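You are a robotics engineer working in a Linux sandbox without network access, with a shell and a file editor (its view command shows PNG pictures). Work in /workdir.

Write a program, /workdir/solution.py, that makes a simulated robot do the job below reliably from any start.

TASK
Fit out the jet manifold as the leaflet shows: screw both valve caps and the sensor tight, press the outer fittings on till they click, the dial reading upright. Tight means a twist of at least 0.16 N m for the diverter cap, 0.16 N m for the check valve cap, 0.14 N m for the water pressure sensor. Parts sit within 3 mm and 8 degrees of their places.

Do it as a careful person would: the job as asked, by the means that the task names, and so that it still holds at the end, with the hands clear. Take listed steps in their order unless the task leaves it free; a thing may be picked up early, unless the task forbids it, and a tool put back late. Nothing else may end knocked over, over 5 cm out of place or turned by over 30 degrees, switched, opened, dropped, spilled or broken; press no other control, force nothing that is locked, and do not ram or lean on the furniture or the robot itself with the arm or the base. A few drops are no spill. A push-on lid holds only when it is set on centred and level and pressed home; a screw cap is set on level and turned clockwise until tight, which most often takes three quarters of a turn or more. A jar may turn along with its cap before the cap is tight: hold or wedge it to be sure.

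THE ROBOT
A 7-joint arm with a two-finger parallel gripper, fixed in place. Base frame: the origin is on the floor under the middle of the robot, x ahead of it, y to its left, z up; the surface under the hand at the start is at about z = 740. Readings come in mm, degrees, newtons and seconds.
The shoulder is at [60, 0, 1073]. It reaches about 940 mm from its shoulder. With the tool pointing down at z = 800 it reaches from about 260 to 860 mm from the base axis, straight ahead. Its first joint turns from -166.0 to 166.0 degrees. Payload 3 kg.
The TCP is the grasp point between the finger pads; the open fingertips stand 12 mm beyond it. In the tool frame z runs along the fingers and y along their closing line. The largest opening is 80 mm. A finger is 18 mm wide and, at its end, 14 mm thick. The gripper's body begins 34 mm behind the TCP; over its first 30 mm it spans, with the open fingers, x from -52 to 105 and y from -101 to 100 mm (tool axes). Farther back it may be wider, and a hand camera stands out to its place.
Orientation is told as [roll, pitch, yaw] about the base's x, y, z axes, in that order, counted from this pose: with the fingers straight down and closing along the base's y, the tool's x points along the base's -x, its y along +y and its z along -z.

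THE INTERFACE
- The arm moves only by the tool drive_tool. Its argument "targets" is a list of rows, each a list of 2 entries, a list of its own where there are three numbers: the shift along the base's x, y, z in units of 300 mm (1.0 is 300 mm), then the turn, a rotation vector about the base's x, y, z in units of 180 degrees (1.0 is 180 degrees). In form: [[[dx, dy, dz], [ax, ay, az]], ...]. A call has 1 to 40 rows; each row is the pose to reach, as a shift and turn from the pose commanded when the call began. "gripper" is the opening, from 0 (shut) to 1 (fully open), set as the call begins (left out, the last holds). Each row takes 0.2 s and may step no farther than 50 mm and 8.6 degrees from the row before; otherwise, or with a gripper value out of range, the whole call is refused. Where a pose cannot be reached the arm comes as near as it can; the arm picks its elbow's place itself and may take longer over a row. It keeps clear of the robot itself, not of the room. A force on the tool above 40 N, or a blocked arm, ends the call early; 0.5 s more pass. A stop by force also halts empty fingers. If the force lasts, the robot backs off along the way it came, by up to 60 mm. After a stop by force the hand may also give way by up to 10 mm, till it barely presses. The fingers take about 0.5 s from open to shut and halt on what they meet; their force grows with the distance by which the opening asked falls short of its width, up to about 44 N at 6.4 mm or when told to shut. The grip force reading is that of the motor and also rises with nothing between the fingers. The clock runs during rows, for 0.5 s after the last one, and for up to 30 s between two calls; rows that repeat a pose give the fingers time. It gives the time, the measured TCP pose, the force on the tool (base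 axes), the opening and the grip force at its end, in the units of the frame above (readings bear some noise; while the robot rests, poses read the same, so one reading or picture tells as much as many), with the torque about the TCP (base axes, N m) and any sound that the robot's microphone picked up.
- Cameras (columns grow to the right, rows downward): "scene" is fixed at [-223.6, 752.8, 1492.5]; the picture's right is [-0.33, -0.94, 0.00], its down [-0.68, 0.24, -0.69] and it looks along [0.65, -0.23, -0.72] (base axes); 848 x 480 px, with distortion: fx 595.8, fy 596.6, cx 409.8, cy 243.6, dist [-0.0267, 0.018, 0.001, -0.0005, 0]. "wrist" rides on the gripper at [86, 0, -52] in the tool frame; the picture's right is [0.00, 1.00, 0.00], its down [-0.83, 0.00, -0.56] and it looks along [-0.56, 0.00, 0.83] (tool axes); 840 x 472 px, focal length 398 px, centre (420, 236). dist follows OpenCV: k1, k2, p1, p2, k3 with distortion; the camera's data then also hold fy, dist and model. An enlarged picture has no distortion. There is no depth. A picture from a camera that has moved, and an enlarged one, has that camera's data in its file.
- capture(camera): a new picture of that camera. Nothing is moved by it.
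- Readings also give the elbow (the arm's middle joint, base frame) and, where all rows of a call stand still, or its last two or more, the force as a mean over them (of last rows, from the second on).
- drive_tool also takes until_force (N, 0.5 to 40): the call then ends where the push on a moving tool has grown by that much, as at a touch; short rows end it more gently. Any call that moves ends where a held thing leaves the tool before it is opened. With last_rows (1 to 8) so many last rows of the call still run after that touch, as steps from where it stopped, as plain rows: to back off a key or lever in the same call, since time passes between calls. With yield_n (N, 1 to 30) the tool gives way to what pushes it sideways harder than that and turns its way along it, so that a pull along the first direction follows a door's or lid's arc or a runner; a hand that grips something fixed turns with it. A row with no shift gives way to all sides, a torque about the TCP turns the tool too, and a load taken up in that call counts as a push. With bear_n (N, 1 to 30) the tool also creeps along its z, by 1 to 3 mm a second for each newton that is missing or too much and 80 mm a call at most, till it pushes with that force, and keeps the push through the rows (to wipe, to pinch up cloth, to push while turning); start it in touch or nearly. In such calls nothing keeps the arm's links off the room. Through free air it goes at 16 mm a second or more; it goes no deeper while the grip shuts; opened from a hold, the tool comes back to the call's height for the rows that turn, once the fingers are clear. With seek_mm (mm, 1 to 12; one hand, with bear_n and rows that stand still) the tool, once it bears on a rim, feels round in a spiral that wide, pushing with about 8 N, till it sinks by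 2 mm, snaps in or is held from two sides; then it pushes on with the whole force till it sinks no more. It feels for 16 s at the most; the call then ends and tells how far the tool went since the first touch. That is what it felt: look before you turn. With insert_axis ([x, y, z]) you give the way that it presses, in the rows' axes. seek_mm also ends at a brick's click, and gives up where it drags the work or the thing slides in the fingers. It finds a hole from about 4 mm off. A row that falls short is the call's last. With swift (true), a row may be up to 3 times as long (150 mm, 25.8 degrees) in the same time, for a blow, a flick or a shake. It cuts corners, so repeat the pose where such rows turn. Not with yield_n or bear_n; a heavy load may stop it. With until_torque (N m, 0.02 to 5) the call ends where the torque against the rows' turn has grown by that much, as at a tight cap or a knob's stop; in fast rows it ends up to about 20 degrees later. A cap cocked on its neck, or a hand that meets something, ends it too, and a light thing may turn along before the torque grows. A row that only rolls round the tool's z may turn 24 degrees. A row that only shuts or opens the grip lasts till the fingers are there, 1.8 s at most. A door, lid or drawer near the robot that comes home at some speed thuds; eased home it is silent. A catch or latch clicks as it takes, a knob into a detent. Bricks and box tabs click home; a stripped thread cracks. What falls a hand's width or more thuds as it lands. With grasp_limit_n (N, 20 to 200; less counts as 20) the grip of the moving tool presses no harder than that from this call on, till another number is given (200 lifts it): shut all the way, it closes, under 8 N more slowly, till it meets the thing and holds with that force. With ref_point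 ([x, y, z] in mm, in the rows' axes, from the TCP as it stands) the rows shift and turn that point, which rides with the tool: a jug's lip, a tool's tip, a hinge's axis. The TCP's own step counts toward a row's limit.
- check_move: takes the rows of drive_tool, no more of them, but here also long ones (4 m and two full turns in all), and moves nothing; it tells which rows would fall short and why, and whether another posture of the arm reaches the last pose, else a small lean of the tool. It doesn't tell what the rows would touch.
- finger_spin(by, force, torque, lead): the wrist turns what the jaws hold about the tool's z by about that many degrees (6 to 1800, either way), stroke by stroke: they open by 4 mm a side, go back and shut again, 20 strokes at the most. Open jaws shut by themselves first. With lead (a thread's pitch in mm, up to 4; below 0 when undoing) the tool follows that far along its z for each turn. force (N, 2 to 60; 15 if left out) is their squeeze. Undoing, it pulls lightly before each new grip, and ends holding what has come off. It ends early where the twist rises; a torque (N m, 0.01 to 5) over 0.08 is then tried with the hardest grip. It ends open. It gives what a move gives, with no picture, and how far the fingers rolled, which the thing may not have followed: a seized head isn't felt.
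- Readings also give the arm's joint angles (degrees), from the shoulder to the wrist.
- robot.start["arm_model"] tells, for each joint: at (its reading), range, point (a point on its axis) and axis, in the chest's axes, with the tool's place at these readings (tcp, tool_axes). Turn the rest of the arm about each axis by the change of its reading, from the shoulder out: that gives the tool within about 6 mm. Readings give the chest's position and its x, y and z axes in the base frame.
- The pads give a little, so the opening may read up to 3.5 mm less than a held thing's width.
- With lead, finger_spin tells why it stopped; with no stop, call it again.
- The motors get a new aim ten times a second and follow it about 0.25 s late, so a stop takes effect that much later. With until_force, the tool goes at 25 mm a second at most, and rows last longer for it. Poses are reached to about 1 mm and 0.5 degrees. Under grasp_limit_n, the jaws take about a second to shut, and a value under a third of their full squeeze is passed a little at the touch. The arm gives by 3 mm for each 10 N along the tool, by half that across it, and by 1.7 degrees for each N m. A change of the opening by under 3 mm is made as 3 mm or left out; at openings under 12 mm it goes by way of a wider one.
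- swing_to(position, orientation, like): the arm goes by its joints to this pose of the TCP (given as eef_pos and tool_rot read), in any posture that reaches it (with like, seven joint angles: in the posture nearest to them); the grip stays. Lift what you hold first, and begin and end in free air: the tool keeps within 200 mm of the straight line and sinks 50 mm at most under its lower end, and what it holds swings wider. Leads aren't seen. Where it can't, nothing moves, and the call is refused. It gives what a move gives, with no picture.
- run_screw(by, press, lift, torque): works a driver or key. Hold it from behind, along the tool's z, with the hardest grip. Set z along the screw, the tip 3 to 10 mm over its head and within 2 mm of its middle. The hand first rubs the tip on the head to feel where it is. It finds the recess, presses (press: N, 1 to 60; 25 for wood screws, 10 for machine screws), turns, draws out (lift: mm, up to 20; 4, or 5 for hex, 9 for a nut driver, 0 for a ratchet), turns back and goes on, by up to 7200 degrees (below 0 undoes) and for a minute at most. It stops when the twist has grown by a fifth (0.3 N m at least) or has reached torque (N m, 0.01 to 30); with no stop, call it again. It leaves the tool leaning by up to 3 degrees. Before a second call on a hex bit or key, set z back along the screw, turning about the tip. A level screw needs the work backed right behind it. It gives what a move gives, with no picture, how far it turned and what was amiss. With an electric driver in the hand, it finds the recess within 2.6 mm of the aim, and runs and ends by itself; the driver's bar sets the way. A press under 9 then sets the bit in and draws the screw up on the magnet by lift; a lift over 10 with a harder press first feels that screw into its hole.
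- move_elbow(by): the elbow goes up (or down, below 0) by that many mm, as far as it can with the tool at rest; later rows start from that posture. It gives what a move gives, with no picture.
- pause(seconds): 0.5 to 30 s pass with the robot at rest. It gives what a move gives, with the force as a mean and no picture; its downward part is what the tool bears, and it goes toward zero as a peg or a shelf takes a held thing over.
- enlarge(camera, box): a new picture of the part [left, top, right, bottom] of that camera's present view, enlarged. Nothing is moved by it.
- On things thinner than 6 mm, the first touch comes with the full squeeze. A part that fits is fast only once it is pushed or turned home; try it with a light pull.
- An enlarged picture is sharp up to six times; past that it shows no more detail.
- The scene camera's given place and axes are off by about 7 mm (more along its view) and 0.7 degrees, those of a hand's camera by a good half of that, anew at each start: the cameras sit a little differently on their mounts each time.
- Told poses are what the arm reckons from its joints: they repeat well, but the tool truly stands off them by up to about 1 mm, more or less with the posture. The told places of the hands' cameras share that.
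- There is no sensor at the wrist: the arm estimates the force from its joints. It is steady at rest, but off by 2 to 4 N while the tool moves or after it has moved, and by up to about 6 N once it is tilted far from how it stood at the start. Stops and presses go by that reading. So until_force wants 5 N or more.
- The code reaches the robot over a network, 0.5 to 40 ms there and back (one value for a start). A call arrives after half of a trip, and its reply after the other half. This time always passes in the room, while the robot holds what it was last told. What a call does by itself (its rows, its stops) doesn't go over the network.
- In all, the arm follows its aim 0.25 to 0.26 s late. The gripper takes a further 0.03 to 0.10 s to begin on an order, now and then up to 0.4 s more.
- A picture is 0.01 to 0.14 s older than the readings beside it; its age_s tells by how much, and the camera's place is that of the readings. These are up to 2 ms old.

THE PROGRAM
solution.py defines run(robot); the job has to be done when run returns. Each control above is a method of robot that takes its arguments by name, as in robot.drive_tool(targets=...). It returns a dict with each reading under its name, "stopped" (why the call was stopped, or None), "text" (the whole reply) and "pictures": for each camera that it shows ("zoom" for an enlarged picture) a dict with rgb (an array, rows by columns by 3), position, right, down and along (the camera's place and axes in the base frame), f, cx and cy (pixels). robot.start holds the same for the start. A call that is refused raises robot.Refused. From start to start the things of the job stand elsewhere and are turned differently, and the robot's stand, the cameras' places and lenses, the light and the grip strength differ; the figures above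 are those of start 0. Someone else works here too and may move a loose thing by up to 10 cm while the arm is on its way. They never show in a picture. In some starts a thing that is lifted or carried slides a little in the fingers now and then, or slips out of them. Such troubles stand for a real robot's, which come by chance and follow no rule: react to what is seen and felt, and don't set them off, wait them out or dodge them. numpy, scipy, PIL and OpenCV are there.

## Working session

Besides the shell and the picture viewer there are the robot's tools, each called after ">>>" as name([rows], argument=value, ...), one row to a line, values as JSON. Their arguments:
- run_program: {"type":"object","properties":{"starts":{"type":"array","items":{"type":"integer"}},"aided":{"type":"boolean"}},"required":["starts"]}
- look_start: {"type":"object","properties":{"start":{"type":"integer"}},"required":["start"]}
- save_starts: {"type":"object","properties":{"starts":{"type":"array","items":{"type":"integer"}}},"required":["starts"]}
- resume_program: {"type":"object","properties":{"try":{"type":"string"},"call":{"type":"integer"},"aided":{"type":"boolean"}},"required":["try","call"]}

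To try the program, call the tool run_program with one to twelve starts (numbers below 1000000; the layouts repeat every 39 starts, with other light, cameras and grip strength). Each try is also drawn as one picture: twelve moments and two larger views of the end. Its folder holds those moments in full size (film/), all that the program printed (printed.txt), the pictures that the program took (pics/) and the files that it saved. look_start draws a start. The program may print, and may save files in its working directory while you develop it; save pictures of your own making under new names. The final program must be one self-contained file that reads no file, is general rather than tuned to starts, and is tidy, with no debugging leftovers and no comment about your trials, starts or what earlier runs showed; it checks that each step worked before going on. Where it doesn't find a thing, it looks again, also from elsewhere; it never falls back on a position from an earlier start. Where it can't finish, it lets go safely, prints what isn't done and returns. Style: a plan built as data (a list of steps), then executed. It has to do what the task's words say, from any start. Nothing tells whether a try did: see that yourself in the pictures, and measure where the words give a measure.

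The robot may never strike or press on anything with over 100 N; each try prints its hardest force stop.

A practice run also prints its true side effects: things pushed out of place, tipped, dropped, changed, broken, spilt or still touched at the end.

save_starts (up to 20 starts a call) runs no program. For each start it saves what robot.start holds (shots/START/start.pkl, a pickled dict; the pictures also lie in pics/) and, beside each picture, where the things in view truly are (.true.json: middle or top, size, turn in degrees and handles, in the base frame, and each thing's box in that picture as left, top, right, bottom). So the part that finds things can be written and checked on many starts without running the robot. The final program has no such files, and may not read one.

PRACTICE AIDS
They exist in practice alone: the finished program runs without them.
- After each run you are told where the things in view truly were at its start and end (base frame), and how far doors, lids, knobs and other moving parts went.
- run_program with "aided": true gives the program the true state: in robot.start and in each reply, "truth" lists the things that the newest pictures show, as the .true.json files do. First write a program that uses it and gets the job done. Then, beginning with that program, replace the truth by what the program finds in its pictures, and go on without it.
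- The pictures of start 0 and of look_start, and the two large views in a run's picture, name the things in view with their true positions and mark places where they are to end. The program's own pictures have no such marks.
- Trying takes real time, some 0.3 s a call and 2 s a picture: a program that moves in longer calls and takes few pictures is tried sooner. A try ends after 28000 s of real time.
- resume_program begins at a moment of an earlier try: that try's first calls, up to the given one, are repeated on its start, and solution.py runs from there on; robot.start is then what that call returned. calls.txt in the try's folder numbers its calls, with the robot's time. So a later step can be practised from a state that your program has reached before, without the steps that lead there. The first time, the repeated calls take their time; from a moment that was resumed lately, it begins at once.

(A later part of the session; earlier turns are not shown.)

>>> run_program(starts=[236,245,257,262,269,270,271,272,234], aided=false)

```text
start 236: the program ran to its end; ended at 1448 s after 789 calls; force stops 0; side effects: none; picture: runs/032_start236/film.png
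truly, at the start (base frame, mm): diverter gate middle [375.0, 672.0, 778.0], turned -152.0 degrees; stem gland middle [230.0, 529.0, 751.0], turned -79.0 degrees; check valve poppet middle [281.0, 401.0, 763.0], turned 24.0 degrees; coil spring middle [441.0, 434.0, 759.0], turned -168.0 degrees; diverter cap middle [451.0, 196.0, 748.0], turned -45.0 degrees; valve handwheel middle [504.0, 363.0, 752.0], turned -91.0 degrees; check valve cap middle [169.0, 398.0, 755.0], turned -44.0 degrees; hose barb middle [382.0, 480.0, 751.0], turned -108.0 degrees; hose barb middle [465.0, 693.0, 751.0], turned 87.0 degrees; hose barb middle [553.0, 257.0, 751.0], turned -69.0 degrees; blanking stopper middle [437.0, 340.0, 752.0], turned 42.0 degrees; pressure gauge middle [580.0, 574.0, 760.0], turned 27.0 degrees; water pressure sensor middle [672.0, 340.0, 755.0], turned -52.0 degrees; drain cap middle [611.0, 369.0, 750.0], turned 160.0 degrees
truly, at the end (base frame, mm): stem gland middle [445.0, 567.0, 811.0], turned 11.0 degrees; diverter cap middle [445.0, 566.0, 808.0], turned 19.0 degrees; valve handwheel middle [445.0, 567.0, 836.0], turned 90.0 degrees; check valve cap middle [490.0, 521.0, 815.0], turned -132.0 degrees; hose barb middle [593.0, 418.0, 824.0], turned -170.0 degrees; hose barb middle [521.0, 490.0, 824.0], turned -105.0 degrees; hose barb middle [545.0, 466.0, 824.0], turned -105.0 degrees; blanking stopper middle [569.0, 442.0, 816.0], turned 105.0 degrees; pressure gauge middle [570.0, 515.0, 806.0], turned -44.0 degrees; water pressure sensor middle [522.0, 419.0, 811.0], turned -156.0 degrees; drain cap middle [558.0, 383.0, 796.0], turned 115.0 degrees; gauge stand middle [648.0, 535.0, 748.0], turned -42.0 degrees; small capacitor middle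 [666.0, 175.0, 772.0], turned -45.0 degrees; manifold leaflet middle [671.0, 716.0, 873.0], turned -43.0 degrees
blanking stopper: stopped in row 3: the held thing left the tool; the commanded pose is now the measured one
pressure gauge: stopped in row 2: the held thing left the tool; the commanded pose is now the measured one
water pressure sensor: the held thing left the tool; the commanded pose is now the measured one

start 245: the program ran to its end; ended at 1178 s after 624 calls; force stops 0; side effects: none; picture: runs/032_start245/film.png
truly, at the start (base frame, mm): diverter gate middle [495.0, 92.0, 778.0], turned -165.0 degrees; stem gland middle [674.0, 121.0, 751.0], turned -106.0 degrees; check valve poppet middle [577.0, 60.0, 763.0], turned -100.0 degrees; coil spring middle [555.0, -56.0, 759.0], turned -157.0 degrees; diverter cap middle [699.0, -243.0, 748.0], turned -28.0 degrees; valve handwheel middle [697.0, 187.0, 752.0], turned 90.0 degrees; check valve cap middle [454.0, -84.0, 755.0], turned 131.0 degrees; hose barb middle [686.0, -329.0, 751.0], turned 35.0 degrees; hose barb middle [580.0, -325.0, 751.0], turned -76.0 degrees; hose barb middle [440.0, -190.0, 751.0], turned 39.0 degrees; blanking stopper middle [801.0, -233.0, 752.0], turned 135.0 degrees; pressure gauge middle [794.0, -83.0, 763.0], turned -91.0 degrees; water pressure sensor middle [542.0, -202.0, 755.0], turned 174.0 degrees; drain cap middle [506.0, 16.0, 750.0], turned 110.0 degrees; gauge stand middle [794.0, -119.0, 748.0], turned -91.0 degrees; small capacitor middle [545.0, -397.0, 772.0], turned -90.0 degrees
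truly, at the end (base frame, mm): stem gland middle [665.0, 36.0, 811.0], turned -45.0 degrees; diverter cap middle [665.0, 36.0, 808.0], turned 6.0 degrees; valve handwheel middle [665.0, 36.0, 836.0], turned 135.0 degrees; check valve cap middle [665.0, -28.0, 815.0], turned 88.0 degrees; hose barb middle [665.0, -106.0, 824.0], turned -149.0 degrees; hose barb middle [665.0, -174.0, 824.0], turned -150.0 degrees; hose barb middle [665.0, -72.0, 824.0], turned -150.0 degrees; blanking stopper middle [665.0, -140.0, 816.0], turned -150.0 degrees; pressure gauge middle [717.0, -89.0, 806.0], turned -89.0 degrees; water pressure sensor middle [615.0, -123.0, 811.0], turned -134.0 degrees; drain cap middle [615.0, -174.0, 796.0], turned -10.0 degrees; gauge stand middle [794.0, -119.0, 748.0], turned -91.0 degrees; small capacitor middle [545.0, -397.0, 772.0], turned -90.0 degrees; manifold leaflet middle [948.0, -70.0, 873.0], turned -90.0 degrees
stem gland: the stem gland is not where it was

start 257: the program ran to its end; ended at 1269 s after 691 calls; force stops 0; side effects: none; picture: runs/032_start257/film.png
truly, at the start (base frame, mm): diverter gate middle [344.0, 709.0, 778.0], turned -22.0 degrees; stem gland middle [237.0, 635.0, 751.0], turned 61.0 degrees; check valve poppet middle [236.0, 385.0, 763.0], turned -116.0 degrees; coil spring middle [450.0, 705.0, 759.0], turned -26.0 degrees; diverter cap middle [668.0, 379.0, 748.0], turned 81.0 degrees; valve handwheel middle [486.0, 662.0, 752.0], turned 137.0 degrees; check valve cap middle [323.0, 369.0, 755.0], turned -5.0 degrees; hose barb middle [403.0, 478.0, 751.0], turned 23.0 degrees; hose barb middle [216.0, 514.0, 751.0], turned 87.0 degrees; hose barb middle [504.0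, 327.0, 751.0], turned 138.0 degrees; blanking stopper middle [386.0, 310.0, 752.0], turned 137.0 degrees; pressure gauge middle [595.0, 591.0, 760.0], turned 5.0 degrees; water pressure sensor middle [783.0, 434.0, 755.0], turned -146.0 degrees; drain cap middle [600.0, 426.0, 750.0], turned -32.0 degrees; small capacitor middle [631.0, 211.0, 772.0], turned -45.0 degrees; capacitor boot middle [668.0, 159.0, 751.0], turned -45.0 degrees
truly, at the end (base frame, mm): stem gland middle [410.0, 602.0, 811.0], turned -179.0 degrees; diverter cap middle [409.0, 602.0, 808.0], turned 114.0 degrees; valve handwheel middle [410.0, 602.0, 836.0], turned 45.0 degrees; check valve cap middle [455.0, 556.0, 815.0], turned 117.0 degrees; hose barb middle [510.0, 501.0, 824.0], turned -165.0 degrees; hose barb middle [486.0, 525.0, 824.0], turned -106.0 degrees; hose barb middle [558.0, 453.0, 824.0], turned 6.0 degrees; blanking stopper middle [534.0, 477.0, 816.0], turned -105.0 degrees; pressure gauge middle [535.0, 550.0, 806.0], turned -46.0 degrees; water pressure sensor middle [486.0, 454.0, 811.0], turned -144.0 degrees; drain cap middle [523.0, 418.0, 796.0], turned -107.0 degrees; gauge stand middle [643.0, 533.0, 748.0], turned -40.0 degrees; small capacitor middle [631.0, 211.0, 772.0], turned -45.0 degrees; manifold leaflet middle [694.0, 715.0, 873.0], turned -45.0 degrees
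truly, parts that move: bench grinder wheels turns from 0 (shut) to 180 (open) degrees: 0 at the start, 0 to 0 on the way, 0 at the end
hose barb: the hose barb did not click

start 262: the program ran to its end; ended at 1394 s after 721 calls; force stops 0; side effects: none; picture: runs/032_start262/film.png
truly, at the start (base frame, mm): diverter gate middle [302.0, 328.0, 778.0], turned 67.0 degrees; stem gland middle [523.0, 666.0, 751.0], turned 123.0 degrees; check valve poppet middle [441.0, 349.0, 763.0], turned -69.0 degrees; coil spring middle [446.0, 634.0, 759.0], turned 14.0 degrees; diverter cap middle [732.0, 271.0, 748.0], turned 142.0 degrees; valve handwheel middle [406.0, 455.0, 752.0], turned 61.0 degrees; check valve cap middle [499.0, 313.0, 755.0], turned 25.0 degrees; hose barb middle [629.0, 317.0, 751.0], turned 174.0 degrees; hose barb middle [304.0, 530.0, 751.0], turned 107.0 degrees; hose barb middle [374.0, 602.0, 751.0], turned -128.0 degrees; blanking stopper middle [233.0, 399.0, 752.0], turned -42.0 degrees; pressure gauge middle [599.0, 563.0, 761.0], turned 40.0 degrees; water pressure sensor middle [565.0, 603.0, 755.0], turned 69.0 degrees; drain cap middle [474.0, 157.0, 750.0], turned -131.0 degrees
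truly, at the end (base frame, mm): stem gland middle [481.0, 531.0, 811.0], turned -41.0 degrees; diverter cap middle [480.0, 531.0, 808.0], turned -111.0 degrees; valve handwheel middle [481.0, 531.0, 836.0], turned 90.0 degrees; check valve cap middle [525.0, 486.0, 815.0], turned 56.0 degrees; hose barb middle [580.0, 431.0, 824.0], turned -160.0 degrees; hose barb middle [629.0, 383.0, 824.0], turned -165.0 degrees; hose barb middle [556.0, 455.0, 824.0], turned -105.0 degrees; blanking stopper middle [604.0, 407.0, 816.0], turned -105.0 degrees; pressure gauge middle [605.0, 480.0, 806.0], turned -43.0 degrees; water pressure sensor middle [557.0, 383.0, 811.0], turned -76.0 degrees; drain cap middle [593.0, 347.0, 796.0], turned 94.0 degrees; gauge stand middle [678.0, 506.0, 748.0], turned -45.0 degrees; small capacitor middle [701.0, 140.0, 772.0], turned -45.0 degrees; manifold leaflet middle [730.0, 675.0, 873.0], turned -45.0 degrees
truly, parts that move: bench grinder switch turns from -7 (shut) to 7 (open) degrees: -7 at the start, -7 to -7 on the way, -7 at the end
diverter gate: stopped in row 2: the held thing left the tool; the commanded pose is now the measured one
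hose barb: the hose barb is not where it was

start 269: the program ran to its end; ended at 1330 s after 711 calls; force stops 0; side effects: none; picture: runs/032_start269/film.png
truly, at the start (base frame, mm): diverter gate middle [615.0, 215.0, 778.0], turned -26.0 degrees; stem gland middle [440.0, 221.0, 751.0], turned 11.0 degrees; check valve poppet middle [430.0, -3.0, 763.0], turned -95.0 degrees; coil spring middle [729.0, 175.0, 759.0], turned -174.0 degrees; diverter cap middle [683.0, -259.0, 748.0], turned 79.0 degrees; valve handwheel middle [775.0, 30.0, 752.0], turned 96.0 degrees; check valve cap middle [549.0, -56.0, 755.0], turned 110.0 degrees; hose barb middle [693.0, 269.0, 751.0], turned -122.0 degrees; hose barb middle [488.0, -256.0, 751.0], turned 66.0 degrees; hose barb middle [765.0, 95.0, 751.0], turned -132.0 degrees; blanking stopper middle [609.0, -360.0, 752.0], turned 133.0 degrees; pressure gauge middle [790.0, 235.0, 760.0], turned 70.0 degrees; water pressure sensor middle [583.0, -201.0, 755.0], turned -170.0 degrees; drain cap middle [748.0, -185.0, 750.0], turned 154.0 degrees
truly, at the end (base frame, mm): stem gland middle [665.0, 86.0, 811.0], turned 86.0 degrees; diverter cap middle [665.0, 86.0, 808.0], turned -84.0 degrees; valve handwheel middle [666.0, 87.0, 836.0], turned -90.0 degrees; check valve cap middle [665.0, 22.0, 815.0], turned -112.0 degrees; hose barb middle [665.0, -56.0, 824.0], turned -150.0 degrees; hose barb middle [665.0, -22.0, 824.0], turned -150.0 degrees; hose barb middle [665.0, -124.0, 824.0], turned 122.0 degrees; blanking stopper middle [665.0, -90.0, 816.0], turned -174.0 degrees; pressure gauge middle [717.0, -39.0, 806.0], turned -89.0 degrees; water pressure sensor middle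 [615.0, -73.0, 811.0], turned -120.0 degrees; drain cap middle [615.0, -124.0, 796.0], turned 49.0 degrees; gauge stand middle [787.0, -72.0, 748.0], turned -90.0 degrees; small capacitor middle [545.0, -347.0, 772.0], turned -90.0 degrees; manifold leaflet middle [944.0, 18.0, 873.0], turned -90.0 degrees
diverter gate: found no way to take the blanking stopper
hose barb: found no way to take the hose barb

start 270: the program ran to its end; ended at 1156 s after 604 calls; force stops 0; side effects: none; picture: runs/032_start270/film.png
truly, at the start (base frame, mm): diverter gate middle [572.0, 32.0, 778.0], turned -74.0 degrees; stem gland middle [601.0, 179.0, 751.0], turned 58.0 degrees; check valve poppet middle [481.0, 216.0, 763.0], turned -111.0 degrees; coil spring middle [677.0, 209.0, 759.0], turned -47.0 degrees; diverter cap middle [597.0, -242.0, 748.0], turned 23.0 degrees; valve handwheel middle [790.0, 109.0, 752.0], turned 67.0 degrees; check valve cap middle [560.0, -138.0, 755.0], turned -163.0 degrees; hose barb middle [415.0, -175.0, 751.0], turned -1.0 degrees; hose barb middle [769.0, 50.0, 751.0], turned -92.0 degrees; hose barb middle [460.0, -30.0, 751.0], turned -131.0 degrees; blanking stopper middle [468.0, -151.0, 752.0], turned -126.0 degrees; pressure gauge middle [690.0, -261.0, 760.0], turned 104.0 degrees; water pressure sensor middle [777.0, 226.0, 755.0], turned 162.0 degrees; drain cap middle [419.0, -95.0, 750.0], turned 47.0 degrees; bench grinder switch middle [673.0, 580.0, 928.0], turned to -7.0 degrees (shut -7.0, open 7.0); bench grinder wheels middle [748.0, 580.0, 1025.0], turned to 0.0 degrees (shut 0.0, open 180.0)
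truly, at the end (base frame, mm): stem gland middle [665.0, 85.0, 811.0], turned 132.0 degrees; diverter cap middle [665.0, 86.0, 808.0], turned 42.0 degrees; valve handwheel middle [666.0, 85.0, 836.0], turned 89.0 degrees; check valve cap middle [665.0, 22.0, 815.0], turned -69.0 degrees; hose barb middle [665.0, -22.0, 824.0], turned -151.0 degrees; hose barb middle [665.0, -124.0, 824.0], turned 150.0 degrees; hose barb middle [665.0, -56.0, 824.0], turned -150.0 degrees; blanking stopper middle [665.0, -90.0, 816.0], turned -150.0 degrees; pressure gauge middle [717.0, -39.0, 806.0], turned -89.0 degrees; water pressure sensor middle [615.0, -73.0, 811.0], turned -121.0 degrees; drain cap middle [615.0, -124.0, 796.0], turned -89.0 degrees; gauge stand middle [787.0, -72.0, 748.0], turned -90.0 degrees; small capacitor middle [545.0, -347.0, 772.0], turned -90.0 degrees; manifold leaflet middle [944.0, 30.0, 873.0], turned -91.0 degrees
truly, parts that move: bench grinder switch turns from -7 (shut) to 7 (open) degrees: -7 at the start, -7 to -7 on the way, -7 at the end; bench grinder wheels turns from 0 (shut) to 180 (open) degrees: 0 at the start, 0 to 0 on the way, 0 at the end

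start 271: the program ran to its end; ended at 1336 s after 744 calls; force stops 0; side effects: none; picture: runs/032_start271/film.png
truly, at the start (base frame, mm): diverter gate middle [386.0, 776.0, 778.0], turned -102.0 degrees; stem gland middle [332.0, 535.0, 751.0], turned 168.0 degrees; check valve poppet middle [181.0, 701.0, 763.0], turned -129.0 degrees; coil spring middle [297.0, 723.0, 759.0], turned -103.0 degrees; diverter cap middle [604.0, 529.0, 748.0], turned 69.0 degrees; valve handwheel middle [216.0, 548.0, 752.0], turned -41.0 degrees; check valve cap middle [431.0, 388.0, 755.0], turned 168.0 degrees; hose barb middle [312.0, 421.0, 751.0], turned 36.0 degrees; hose barb middle [380.0, 437.0, 751.0], turned -40.0 degrees; hose barb middle [485.0, 269.0, 751.0], turned -123.0 degrees; blanking stopper middle [167.0, 514.0, 752.0], turned -21.0 degrees; pressure gauge middle [581.0, 417.0, 760.0], turned -134.0 degrees; water pressure sensor middle [528.0, 339.0, 755.0], turned -163.0 degrees; drain cap middle [252.0, 676.0, 750.0], turned -60.0 degrees
truly, at the end (base frame, mm): stem gland middle [339.0, 673.0, 811.0], turned -72.0 degrees; diverter cap middle [339.0, 673.0, 808.0], turned 103.0 degrees; valve handwheel middle [339.0, 673.0, 836.0], turned -45.0 degrees; check valve cap middle [384.0, 627.0, 815.0], turned -160.0 degrees; hose barb middle [487.0, 524.0, 824.0], turned -105.0 degrees; hose barb middle [439.0, 572.0, 824.0], turned -104.0 degrees; hose barb middle [415.0, 596.0, 824.0], turned -106.0 degrees; blanking stopper middle [463.0, 548.0, 816.0], turned -180.0 degrees; pressure gauge middle [464.0, 621.0, 806.0], turned -44.0 degrees; water pressure sensor middle [416.0, 525.0, 811.0], turned -127.0 degrees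; drain cap middle [452.0, 489.0, 796.0], turned 47.0 degrees; gauge stand middle [537.0, 647.0, 748.0], turned -45.0 degrees; small capacitor middle [560.0, 282.0, 772.0], turned -45.0 degrees; manifold leaflet middle [575.0, 837.0, 873.0], turned -45.0 degrees
blanking stopper: stopped in row 4: the held thing left the tool; the commanded pose is now the measured one
blanking stopper: the blanking stopper did not click
water pressure sensor: the held thing left the tool; the commanded pose is now the measured one

start 272: the program ran to its end; ended at 1105 s after 582 calls; force stops 0; side effects: none; picture: runs/032_start272/film.png
truly, at the start (base frame, mm): diverter gate middle [617.0, 209.0, 778.0], turned 120.0 degrees; stem gland middle [552.0, 86.0, 751.0], turned -176.0 degrees; check valve poppet middle [577.0, 24.0, 763.0], turned 64.0 degrees; coil spring middle [750.0, 256.0, 759.0], turned 34.0 degrees; diverter cap middle [482.0, -71.0, 748.0], turned 3.0 degrees; valve handwheel middle [799.0, 200.0, 752.0], turned -83.0 degrees; check valve cap middle [467.0, 129.0, 755.0], turned 87.0 degrees; hose barb middle [730.0, 157.0, 751.0], turned 92.0 degrees; hose barb middle [417.0, -187.0, 751.0], turned 144.0 degrees; hose barb middle [758.0, -276.0, 751.0], turned -131.0 degrees; blanking stopper middle [643.0, -187.0, 752.0], turned -98.0 degrees; pressure gauge middle [820.0, 42.0, 760.0], turned -25.0 degrees; water pressure sensor middle [628.0, -59.0, 755.0], turned 145.0 degrees; drain cap middle [610.0, 84.0, 750.0], turned -166.0 degrees; small capacitor middle [595.0, -347.0, 772.0], turned -90.0 degrees
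truly, at the end (base frame, mm): stem gland middle [715.0, 86.0, 811.0], turned 20.0 degrees; diverter cap middle [715.0, 86.0, 808.0], turned 50.0 degrees; valve handwheel middle [715.0, 86.0, 836.0], turned -180.0 degrees; check valve cap middle [715.0, 22.0, 815.0], turned 13.0 degrees; hose barb middle [715.0, -56.0, 824.0], turned -150.0 degrees; hose barb middle [715.0, -22.0, 824.0], turned -150.0 degrees; hose barb middle [715.0, -124.0, 824.0], turned 154.0 degrees; blanking stopper middle [715.0, -90.0, 816.0], turned 150.0 degrees; pressure gauge middle [767.0, -39.0, 806.0], turned -91.0 degrees; water pressure sensor middle [665.0, -73.0, 811.0], turned -95.0 degrees; drain cap middle [665.0, -124.0, 796.0], turned -150.0 degrees; gauge stand middle [837.0, -72.0, 748.0], turned -90.0 degrees; small capacitor middle [595.0, -347.0, 772.0], turned -90.0 degrees; manifold leaflet middle [989.0, -11.0, 873.0], turned -87.0 degrees
truly, parts that move: bench grinder wheels turns from 0 (shut) to 180 (open) degrees: 0 at the start, 0 to 0 on the way, 0 at the end

start 234: the program ran to its end; ended at 1210 s after 671 calls; force stops 0; side effects: none; picture: runs/032_start234/film.png
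truly, at the start (base frame, mm): diverter gate middle [402.0, 418.0, 778.0], turned -41.0 degrees; stem gland middle [275.0, 752.0, 751.0], turned -131.0 degrees; check valve poppet middle [104.0, 568.0, 763.0], turned 103.0 degrees; coil spring middle [358.0, 811.0, 759.0], turned 131.0 degrees; diverter cap middle [417.0, 308.0, 748.0], turned -163.0 degrees; valve handwheel middle [174.0, 715.0, 752.0], turned -72.0 degrees; check valve cap middle [240.0, 583.0, 755.0], turned -135.0 degrees; hose barb middle [337.0, 457.0, 751.0], turned 104.0 degrees; hose barb middle [211.0, 453.0, 751.0], turned 14.0 degrees; hose barb middle [592.0, 548.0, 751.0], turned 38.0 degrees; blanking stopper middle [502.0, 492.0, 752.0], turned 143.0 degrees; pressure gauge middle [662.0, 592.0, 760.0], turned 123.0 degrees; water pressure sensor middle [297.0, 643.0, 763.0], turned 59.0 degrees; drain cap middle [515.0, 361.0, 750.0], turned -69.0 degrees; small capacitor middle [560.0, 281.0, 772.0], turned -45.0 degrees; capacitor boot middle [598.0, 230.0, 751.0], turned -45.0 degrees
truly, at the end (base frame, mm): stem gland middle [338.0, 672.0, 811.0], turned -72.0 degrees; diverter cap middle [339.0, 672.0, 808.0], turned -132.0 degrees; valve handwheel middle [339.0, 673.0, 836.0], turned 1.0 degrees; check valve cap middle [384.0, 627.0, 815.0], turned 168.0 degrees; hose barb middle [439.0, 572.0, 824.0], turned -105.0 degrees; hose barb middle [415.0, 596.0, 824.0], turned -104.0 degrees; hose barb middle [487.0, 524.0, 824.0], turned -100.0 degrees; blanking stopper middle [463.0, 548.0, 816.0], turned 167.0 degrees; pressure gauge middle [464.0, 621.0, 806.0], turned -47.0 degrees; water pressure sensor middle [416.0, 525.0, 811.0], turned 78.0 degrees; drain cap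 middle [452.0, 489.0, 796.0], turned 37.0 degrees; gauge stand middle [537.0, 647.0, 748.0], turned -45.0 degrees; small capacitor middle [560.0, 281.0, 772.0], turned -45.0 degrees; manifold leaflet middle [559.0, 847.0, 873.0], turned -45.0 degrees
truly, parts that move: bench grinder switch turns from -7 (shut) to 7 (open) degrees: -7 at the start, -7 to -7 on the way, -7 at the end
pressure gauge: the arm has no clear way
```

```bash
cd /workdir && cat src/k_fitter.py
```

```text
# ---------------------------------------------------------------- doing the job

HOVER = 12          # how far above its entry a part is checked before it goes in
THREAD = 6          # how far above its home a screwed part rests before it is turned
HOME = 2.5          # how far above its place a part may be seen, and count as home
UPRIGHT = 5         # and by how many degrees it may be seen turned
TRIES = 9           # how often a step is tried


class Fitter:
    """Carries out the steps."""

    def __init__(self, robot):
        self.arm = Arm(robot)
        self.planner = Planner(self.arm)
        self.scene = Scene(self.arm, Eyes(self.arm, self.planner))
        self.held = self.grasp = self.width = None
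        self.upset = False      # whether a mishap may have left things elsewhere than is known

    # planning

    def holds(self, part, heights, skew=0):
        """The ways to hold a part, or None; if it is in the hand, just that one."""
        if part is self.held:
            return Holds(*(np.array([value]) for value in (
                self.arm.tool, self.grasp, self.width, self.width, self.arm.joints, 0.)))
        return self.planner.picks(part, heights, skew)

    def seating(self, step, part, heights=None):
        """The best move that brings a part to its place, or None."""
        heights = heights or self.scene.heights(part)
        drops = {"set": (0, 2.5, 5, 8), "screw": (THREAD,), "press": (0,)}[step.how]
        spins, drops = grid(range(0, 360, 15), drops).T
        askew = spins * step.kind.folds % 360 > 0
        prices = (drops - drops.min()) / 2.5 + np.where(askew, np.inf if step.kind.mark else 8, 0)
        holds = self.holds(part, heights)
        return holds and self.planner.move(holds, raised(pose(step.place, about(Z, spins)), drops),
                                           prices, step.entry - step.place[2] + HOVER, heights)

    def outlook(self, part, heights):
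        """About what it would cost to get a part to its place from where it lies."""
        step = next(step for step in PLAN if step.kind is part.kind and not any(
            other.fitted and other.is_at(step) for other in self.scene.parts))
        if move := self.seating(step, part, heights):
            return min(move.cost, 15)
        if holds := self.holds(part, heights):
            return 15 + (180 - lean_of(holds.grasp).max()) / 5
        return np.inf

    def free_spots(self, part, heights):
        """Places on the table with much room round them, the best first."""
        room = cv2.distanceTransform(np.uint8(heights.maps[0] < 20), cv2.DIST_L2, 3)
        spots = grid(range(-60, 360, 10), range(-320, -100, 10))
        columns, rows = np.int32(spots - heights.CORNER).T
        reach = np.linalg.norm(spots - inverse(self.arm.frame)[:2, 3], axis=1)
        merit = np.minimum(room[rows, columns], 125) - np.maximum(abs(reach - 530) - 50, 0) / 2
        merit -= np.linalg.norm(spots - part.middle[:2], axis=1) / 25
        return spots[cheapest(-merit, spots / 80)[:3]]

    def staging(self, part):
        """The best move that leaves a part at a free spot, handy for its step; or None."""
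        kind, heights = part.kind, self.scene.heights(part)
        for skew in (0, 1, 8):
            holds = self.holds(part, heights, skew)
            if holds and holds.cost.min() < 6 + 3 * skew:
                break
        spins, lean = pose(rot=about(Z, range(0, 360, 30))), lean_of(part.pose)
        for spot in self.free_spots(part, heights) if holds else ():
            goals, prices = [], []
            for rest in (rest for rest in kind.rests if rest < lean + 20):
                for heading in range(0, 360, 45):
                    if heading == 0 or rest % 180:
                        left = Part(kind, resting(kind, *spot, heading, rest))
                        price = self.outlook(left, heights)
                    for loose in (rest, *(tips_into(kind, rest) if rest < lean - 20 else ())):
                        goals.append(resting(kind, *spot, heading, loose) @ spins)
                        prices.append(price + (loose > rest) * 3 + (loose - rest) / 8)
            goals, prices = np.concatenate(goals), np.repeat(prices, len(spins))
            if move := self.planner.move(holds, goals, prices, 30, heights):
                return move
        return None

    def in_the_way(self, part):
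        """The neighbour that had best be shifted so that a part can be taken."""
        near = [other for other in self.scene.loose()
                if other is not part and math.dist(other.middle, part.middle) < 160]
        near.sort(key=lambda other: math.dist(other.middle, part.middle) + 200 * (
            self.holds(part, self.scene.heights(part, other), skew=3) is None))
        for other in near:
            if self.staging(other):
                return other
        raise Mishap(f"found no way to take the {part.kind.name}")

    def choose(self, step):
        """A part for a step that can be brought straight to its place, shifted first if need be."""
        for shifts in range(6):
            parts = [part for part in self.scene.loose() if part.kind is step.kind]
            if not parts:
                raise Mishap(f"the {step.kind.name} is not to be seen")
            costs = [move.cost if (move := self.seating(step, part)) else np.inf for part in parts]
            note("choose", step.kind.name, np.round(costs, 1))
            if min(costs) < 9 + 3 * shifts:
                return parts[np.argmin(costs)]
            detours = [move.cost + 2 if (move := self.staging(part)) else np.inf for part in parts]
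            note("detours", np.round(detours, 1))
            if min(costs) < min(detours):
                return parts[np.argmin(costs)]
            part = parts[np.argmin(detours)]
            self.shift(part if min(detours) < np.inf else self.in_the_way(part))
        raise Mishap(f"found no way to bring the {step.kind.name} to its place")

    # taking and putting down

    def take(self, part, plan, leeway):
        """Pick a part up for the move that plan(part) gives, and tell that move."""
        for _ in range(3):
            move, before = plan(part), part.pose
            if move is None:
                break
            self.arm.grip(move.opening)
            lookout = move.pick @ pose(-Z * LOOK_BACK)
            self.arm.travel(lookout, move.pick_joints, self.scene.heights())
            picture = self.scene.look_closely(part)
            pick = part.pose @ inverse(before) @ move.pick
            heights = self.scene.heights(part)
            if gap(pick, move.pick) < 5 and heights.risk(pick[None], move.opening) < np.inf:
                self.arm.go(pick @ pose(-Z * 35))
                self.arm.go(pick, step=5, until_force=10)
                self.scene.look_between_fingers(part, picture)
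                self.shut(part, move.width, leeway)
                if lies(part.pose) and not heights.room(carry(self.arm.tool[None], self.arm.load)):
                    self.arm.go(self.arm.target @ pose(-Z * 50))    # out from under an overhang
                return move
        raise Rethink(f"found no way to take the {part.kind.name}")

    def shut(self, part, width, leeway):
        """Shut the fingers on a part, feel that it is as wide as it should be, and lift it."""
        grasp = shut_on(part, self.arm.tool[None])[0]
        self.arm.grip(0)
        note("shut", part, part.pose, self.arm.width + GIVE, width)
        if abs(self.arm.width + GIVE - width) > min(leeway, width / 2):
            raise Mishap(f"the fingers missed the {part.kind.name}")
        self.held, self.grasp, self.width = part, grasp, self.arm.width + GIVE
        self.arm.load = carry(inverse(grasp), part.kind.corners[::3])
        self.arm.go(raised(self.arm.target, 20), step=10)

    def holding(self):
        return self.held is not None and self.arm.width + GIVE > self.width - 4

    def check_hold(self):
        if not self.holding():
            raise Mishap(f"the {self.held.kind.name} slipped out")

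    def foot(self):
        return (self.arm.tool @ inverse(self.grasp))[2, 3]

    def bring(self, move, plan, rise):
        """Carry the held part to above its goal, allowing for how it may slide; tell the goal."""
        part = self.held
        heights = self.scene.heights(part)
        for look in range(4):
            if gap(move.grasp, self.grasp) > 12 or look and np.isinf(
                    heights.risk((move.goal @ self.grasp)[None], self.width + 7)[0]):
                note("replan", gap(move.grasp, self.grasp))
                move = plan(part)
            if move is None:
                break
            self.arm.travel(raised(move.goal @ self.grasp, rise), move.place_joints, heights)
            self.check_hold()
            before, self.grasp = self.grasp, self.scene.look_in_hand(part, self.grasp)
            self.arm.load = carry(inverse(self.grasp), part.kind.corners[::3])
            if gap(before, self.grasp) < 2.5:
                return move.goal
        raise Mishap(f"the {part.kind.name} sits badly in the fingers")

    def let_go(self):
        """Take the load off the hand, open it and rise clear."""
        self.held.pose = self.arm.tool @ inverse(self.grasp)
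        self.arm.drive(self.arm.tool)
        self.arm.grip(self.width + 7)
        self.held, self.arm.load = None, self.arm.load[:0]
        self.arm.go(raised(self.arm.target, 45), step=15)

    def set_down(self, move):
        part, goal = self.held, self.bring(move, self.staging, 30)
        tool = goal @ self.grasp
        if self.arm.drive(raised(tool, 8), step=5, until_force=12):
            self.arm.drive(raised(tool, -3), step=1.5, until_force=5)
        note("down", part, self.arm.tool @ inverse(self.grasp), (self.arm.tool - tool)[2, 3])
        self.let_go()
        part.pose = settled(part.kind, part.pose, goal)

    def shift(self, part):
        self.set_down(self.take(part, self.staging, leeway=9))

    # fitting

    def put_in(self, step, part):
        """Take a part, lower it into its place, press it home if that is asked, and let go."""
        plan = partial(self.seating, step)
        goal = self.bring(self.take(part, plan, leeway=4), plan, step.entry - step.place[2] + HOVER)
        self.arm.heard = ""
        self.arm.go(raised(goal @ self.grasp, step.entry + 4 - goal[2, 3]))
        unloaded = self.arm.force[2]
        note("entry", part, self.arm.tool @ inverse(self.grasp))
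        self.lower(step, goal[2, 3])
        if step.how == "press":
            self.press(unloaded)
        if step.how == "set" and self.foot() < goal[2, 3] - 3:
            self.arm.drive(raised(self.arm.tool, goal[2, 3] - self.foot()))
        self.let_go()

    def lower(self, step, height):
        """Lower the held part's foot to a height, feeling for the way in where it gets stuck."""
        inside, stuck = height + np.clip(step.entry - 6 - height, 4, 12), 0
        tool = pose((self.arm.target - self.arm.tool)[:3, 3] * (1, 1, 0)) @ self.arm.target
        while (before := self.foot()) > height + 4 and stuck < 3:
            if stuck and step.how == "press" and before < inside:
                break
            if stuck == 1:
                self.arm.feel_in()
            else:
                self.arm.drive(raised(tool, height - 1.5 - before), step=2.5, until_force=7)
            note("touch", self.held, self.arm.tool @ inverse(self.grasp), self.foot(), height, stuck)
            self.check_hold()
            tool, stuck = self.arm.tool, (stuck + 1) * (self.foot() > before - 1.5)
        if before > inside:
            raise Mishap(f"the {step.kind.name} did not go in")

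    def clicked(self):
        return self.arm.heard.rfind("snap") > self.arm.heard.rfind("pop")

    def press(self, unloaded):
        """Push the held part down, a little at a time, till it clicks."""
        start, depth = self.arm.tool, 0
        while not self.clicked():
            depth += 2.5
            if depth > 28 or self.arm.force[2] - unloaded > 33:
                raise Mishap(f"the {self.held.kind.name} did not click")
            self.arm.drive(raised(start, -depth), step=1.3)
            if self.arm.stopped and not self.clicked():
                raise Mishap(self.arm.stopped)
        note("pressed", depth, round(self.foot(), 1), self.arm.force.round(), round(unloaded))

    def stroke(self, step, part, opening):
        """The pose that a stroke best starts from, the posture above it, and how far it turns."""
        heights = self.scene.heights(part)
        tools = pose(np.add(step.place, Z * (step.kind.grips[0][0] + PAD)),
                     about(Z, range(0, 360, 10)) @ DOWN)
        joints, cost = self.planner.strokes(tools, raised(tools, 45), heights)
        cost += heights.risk(tools, opening + 3)
        arcs = [(first - np.arange(count)) % 36 for first in range(36) for count in range(4, 11)]
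        price, first, count = min((cost[arc].max() + 20 / len(arc), arc[0], len(arc))
                                  for arc in arcs if np.ptp(joints[arc, 6]) < 120)
        note("stroke", first * 10, 10 * count - 10, round(price, 1))
        if price == np.inf:
            raise Mishap(f"there is no room to turn the {step.kind.name}")
        return tools[first], joints[first], 10 * (count - 1)

    def screw(self, step, part):
        """Turn a part that rests on its thread clockwise, stroke by stroke, till it is tight."""
        opening = 2 * step.kind.grips[0][1] + 12
        tool, joints, stroke = self.stroke(step, part, opening)
        self.arm.grip(opening)
        self.arm.travel(raised(tool, 45), joints, self.scene.heights())
        above = np.clip(part.pose[2, 3] - step.place[2], 0, THREAD)
        self.arm.go(raised(tool, above), step=5, until_force=10)
        for turned in range(stroke, 1500, stroke):
            rolled, tight = self.arm.spin(stroke, 1.7 * step.twist)
            note("spun", part, part.pose, rolled, tight)
            if tight and rolled < 15:
                self.arm.go(raised(self.arm.target, 45), step=15)
                return
            self.arm.go(raised(tool, max(above - turned / 120, 0)))
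        raise Mishap(f"the {step.kind.name} did not get tight")

    def is_home(self, step, part, slack=0):
        """Whether a part stands as low as its place, give or take, and is turned the right way."""
        askew = wrap(heading_of(part.pose[:3, 0]), 360 / part.kind.folds) if part.kind.mark else 0
        return part.pose[2, 3] < step.place[2] + slack + HOME and abs(askew) < UPRIGHT

    def seen_home(self, step, part):
        return any(self.scene.inspect(step, part, aside) and self.is_home(step, part)
                   for aside in (0, 40))

    def fit(self, step):
        """Carry out a step, or what is left of it, and see that it has worked."""
        part = next((part for part in self.scene.loose() if part.is_at(step)), None)
        if part is None:
            part = self.choose(step)
            self.put_in(step, part)
        elif not self.is_home(step, part, THREAD * (step.how == "screw")) or (
                step.how == "press" and not self.clicked()):
            self.put_in(step, part)
        if step.how == "screw":
            self.screw(step, part)
        if not self.seen_home(step, part):
            raise Mishap(f"the {step.kind.name} is not seen to be home")
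        part.pose, part.fitted = pose(step.place), True
        self.arm.heard = ""

    def free_hand(self):
        """Put down what is held, at a free spot or else right below, and rise clear."""
        self.arm.rest()
        self.arm.drive(self.arm.tool)
        if self.holding():
            with suppress(Mishap):
                self.arm.go(raised(self.arm.target, 15), step=5, until_force=25)
                self.grasp = self.scene.look_in_hand(self.held, self.grasp)
                if move := self.staging(self.held):
                    self.set_down(move)
        if self.holding():
            self.arm.drive(raised(self.arm.target, -self.foot() - 5), step=4, until_force=6)
            self.let_go()
        self.held, self.arm.load = None, self.arm.load[:0]
        self.arm.grip(self.arm.width + 8)
        self.arm.drive(raised(self.arm.target, max(150 - self.arm.target[2, 3], 0)), step=15)

    def recover(self, step, thorough):
        """Free the hand and see anew where everything is, beginning at the step's place."""
        self.free_hand()
        self.arm.grip(80)
        part = next((part for part in self.scene.loose() if part.is_at(step)), None)
        if part is None:
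            part = Part(step.kind, pose(step.place))
            self.scene.parts.append(part)
        if not self.scene.inspect(step, part, aside=-45):
            self.scene.parts.remove(part)
        self.scene.review(step.kind, thorough)

    def hemmed_in(self, part):
        """Whether a part will be hard to take once those before it are fitted."""
        last = max(k for k, step in enumerate(PLAN) if step.kind is part.kind)
        fitted = [s for step in PLAN[:last] for s in moved(step.kind.solids, pose(step.place))]
        holds = self.holds(part, Heights([*self.scene.props, *fitted]))
        return last > 0 and (holds is None or holds.cost.min() > 6)

    def clear_ahead(self):
        """Shift to free spots the parts that would be hemmed in later on."""
        for part in self.scene.loose():
            for _ in range(3):
                if not self.hemmed_in(part):
                    break
                note("ahead", part.kind.name)
                self.shift(part if self.staging(part) else self.in_the_way(part))

    def persist(self, step, action):
        """Try an action for a step till it is done, and tell if it is; some mishaps are borne."""
        self.planner.unlucky.clear()
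        for attempt in range(TRIES):
            try:
                if self.upset:
                    self.recover(step, thorough=attempt > 2)
                    self.upset = False
                action()
                return True
            except (Mishap, self.arm.robot.Refused) as mishap:
                print(f"{step.kind.name}: {mishap}")
                note("MISHAP", mishap)
                if not isinstance(mishap, Rethink) or attempt % 3 == 2:
                    self.upset = True
                    self.planner.unlucky.append(self.arm.bound)
        return False

    def come_undone(self):
        """The steps whose pressed parts are no longer seen to be home."""
        for step in PLAN:
            part = next(part for part in self.scene.parts if part.is_at(step))
            if step.how == "press" and not self.seen_home(step, part):
                part.fitted, self.upset = False, True
                yield step

    def carry_out(self):
        self.scene.find_all()
        self.persist(PLAN[0], self.clear_ahead)
        for steps in (PLAN, self.come_undone()):
            for step in steps:
                if not self.persist(step, partial(self.fit, step)):
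                    raise Mishap(f"gave up on the {step.kind.name}")
        with suppress(Mishap):
            self.arm.travel(*self.arm.hub(self.arm.joints), self.scene.heights())

    def not_done(self):
        return [step.kind.name for step in PLAN
                if not any(part.fitted and part.is_at(step) for part in self.scene.parts)]


def run(robot):
    fitter = Fitter(robot)
    try:
        fitter.carry_out()
    except (Mishap, robot.Refused) as mishap:
        print(f"{mishap}; not done:", ", ".join(fitter.not_done()))
    with suppress(Mishap, robot.Refused):
        fitter.free_hand()
```

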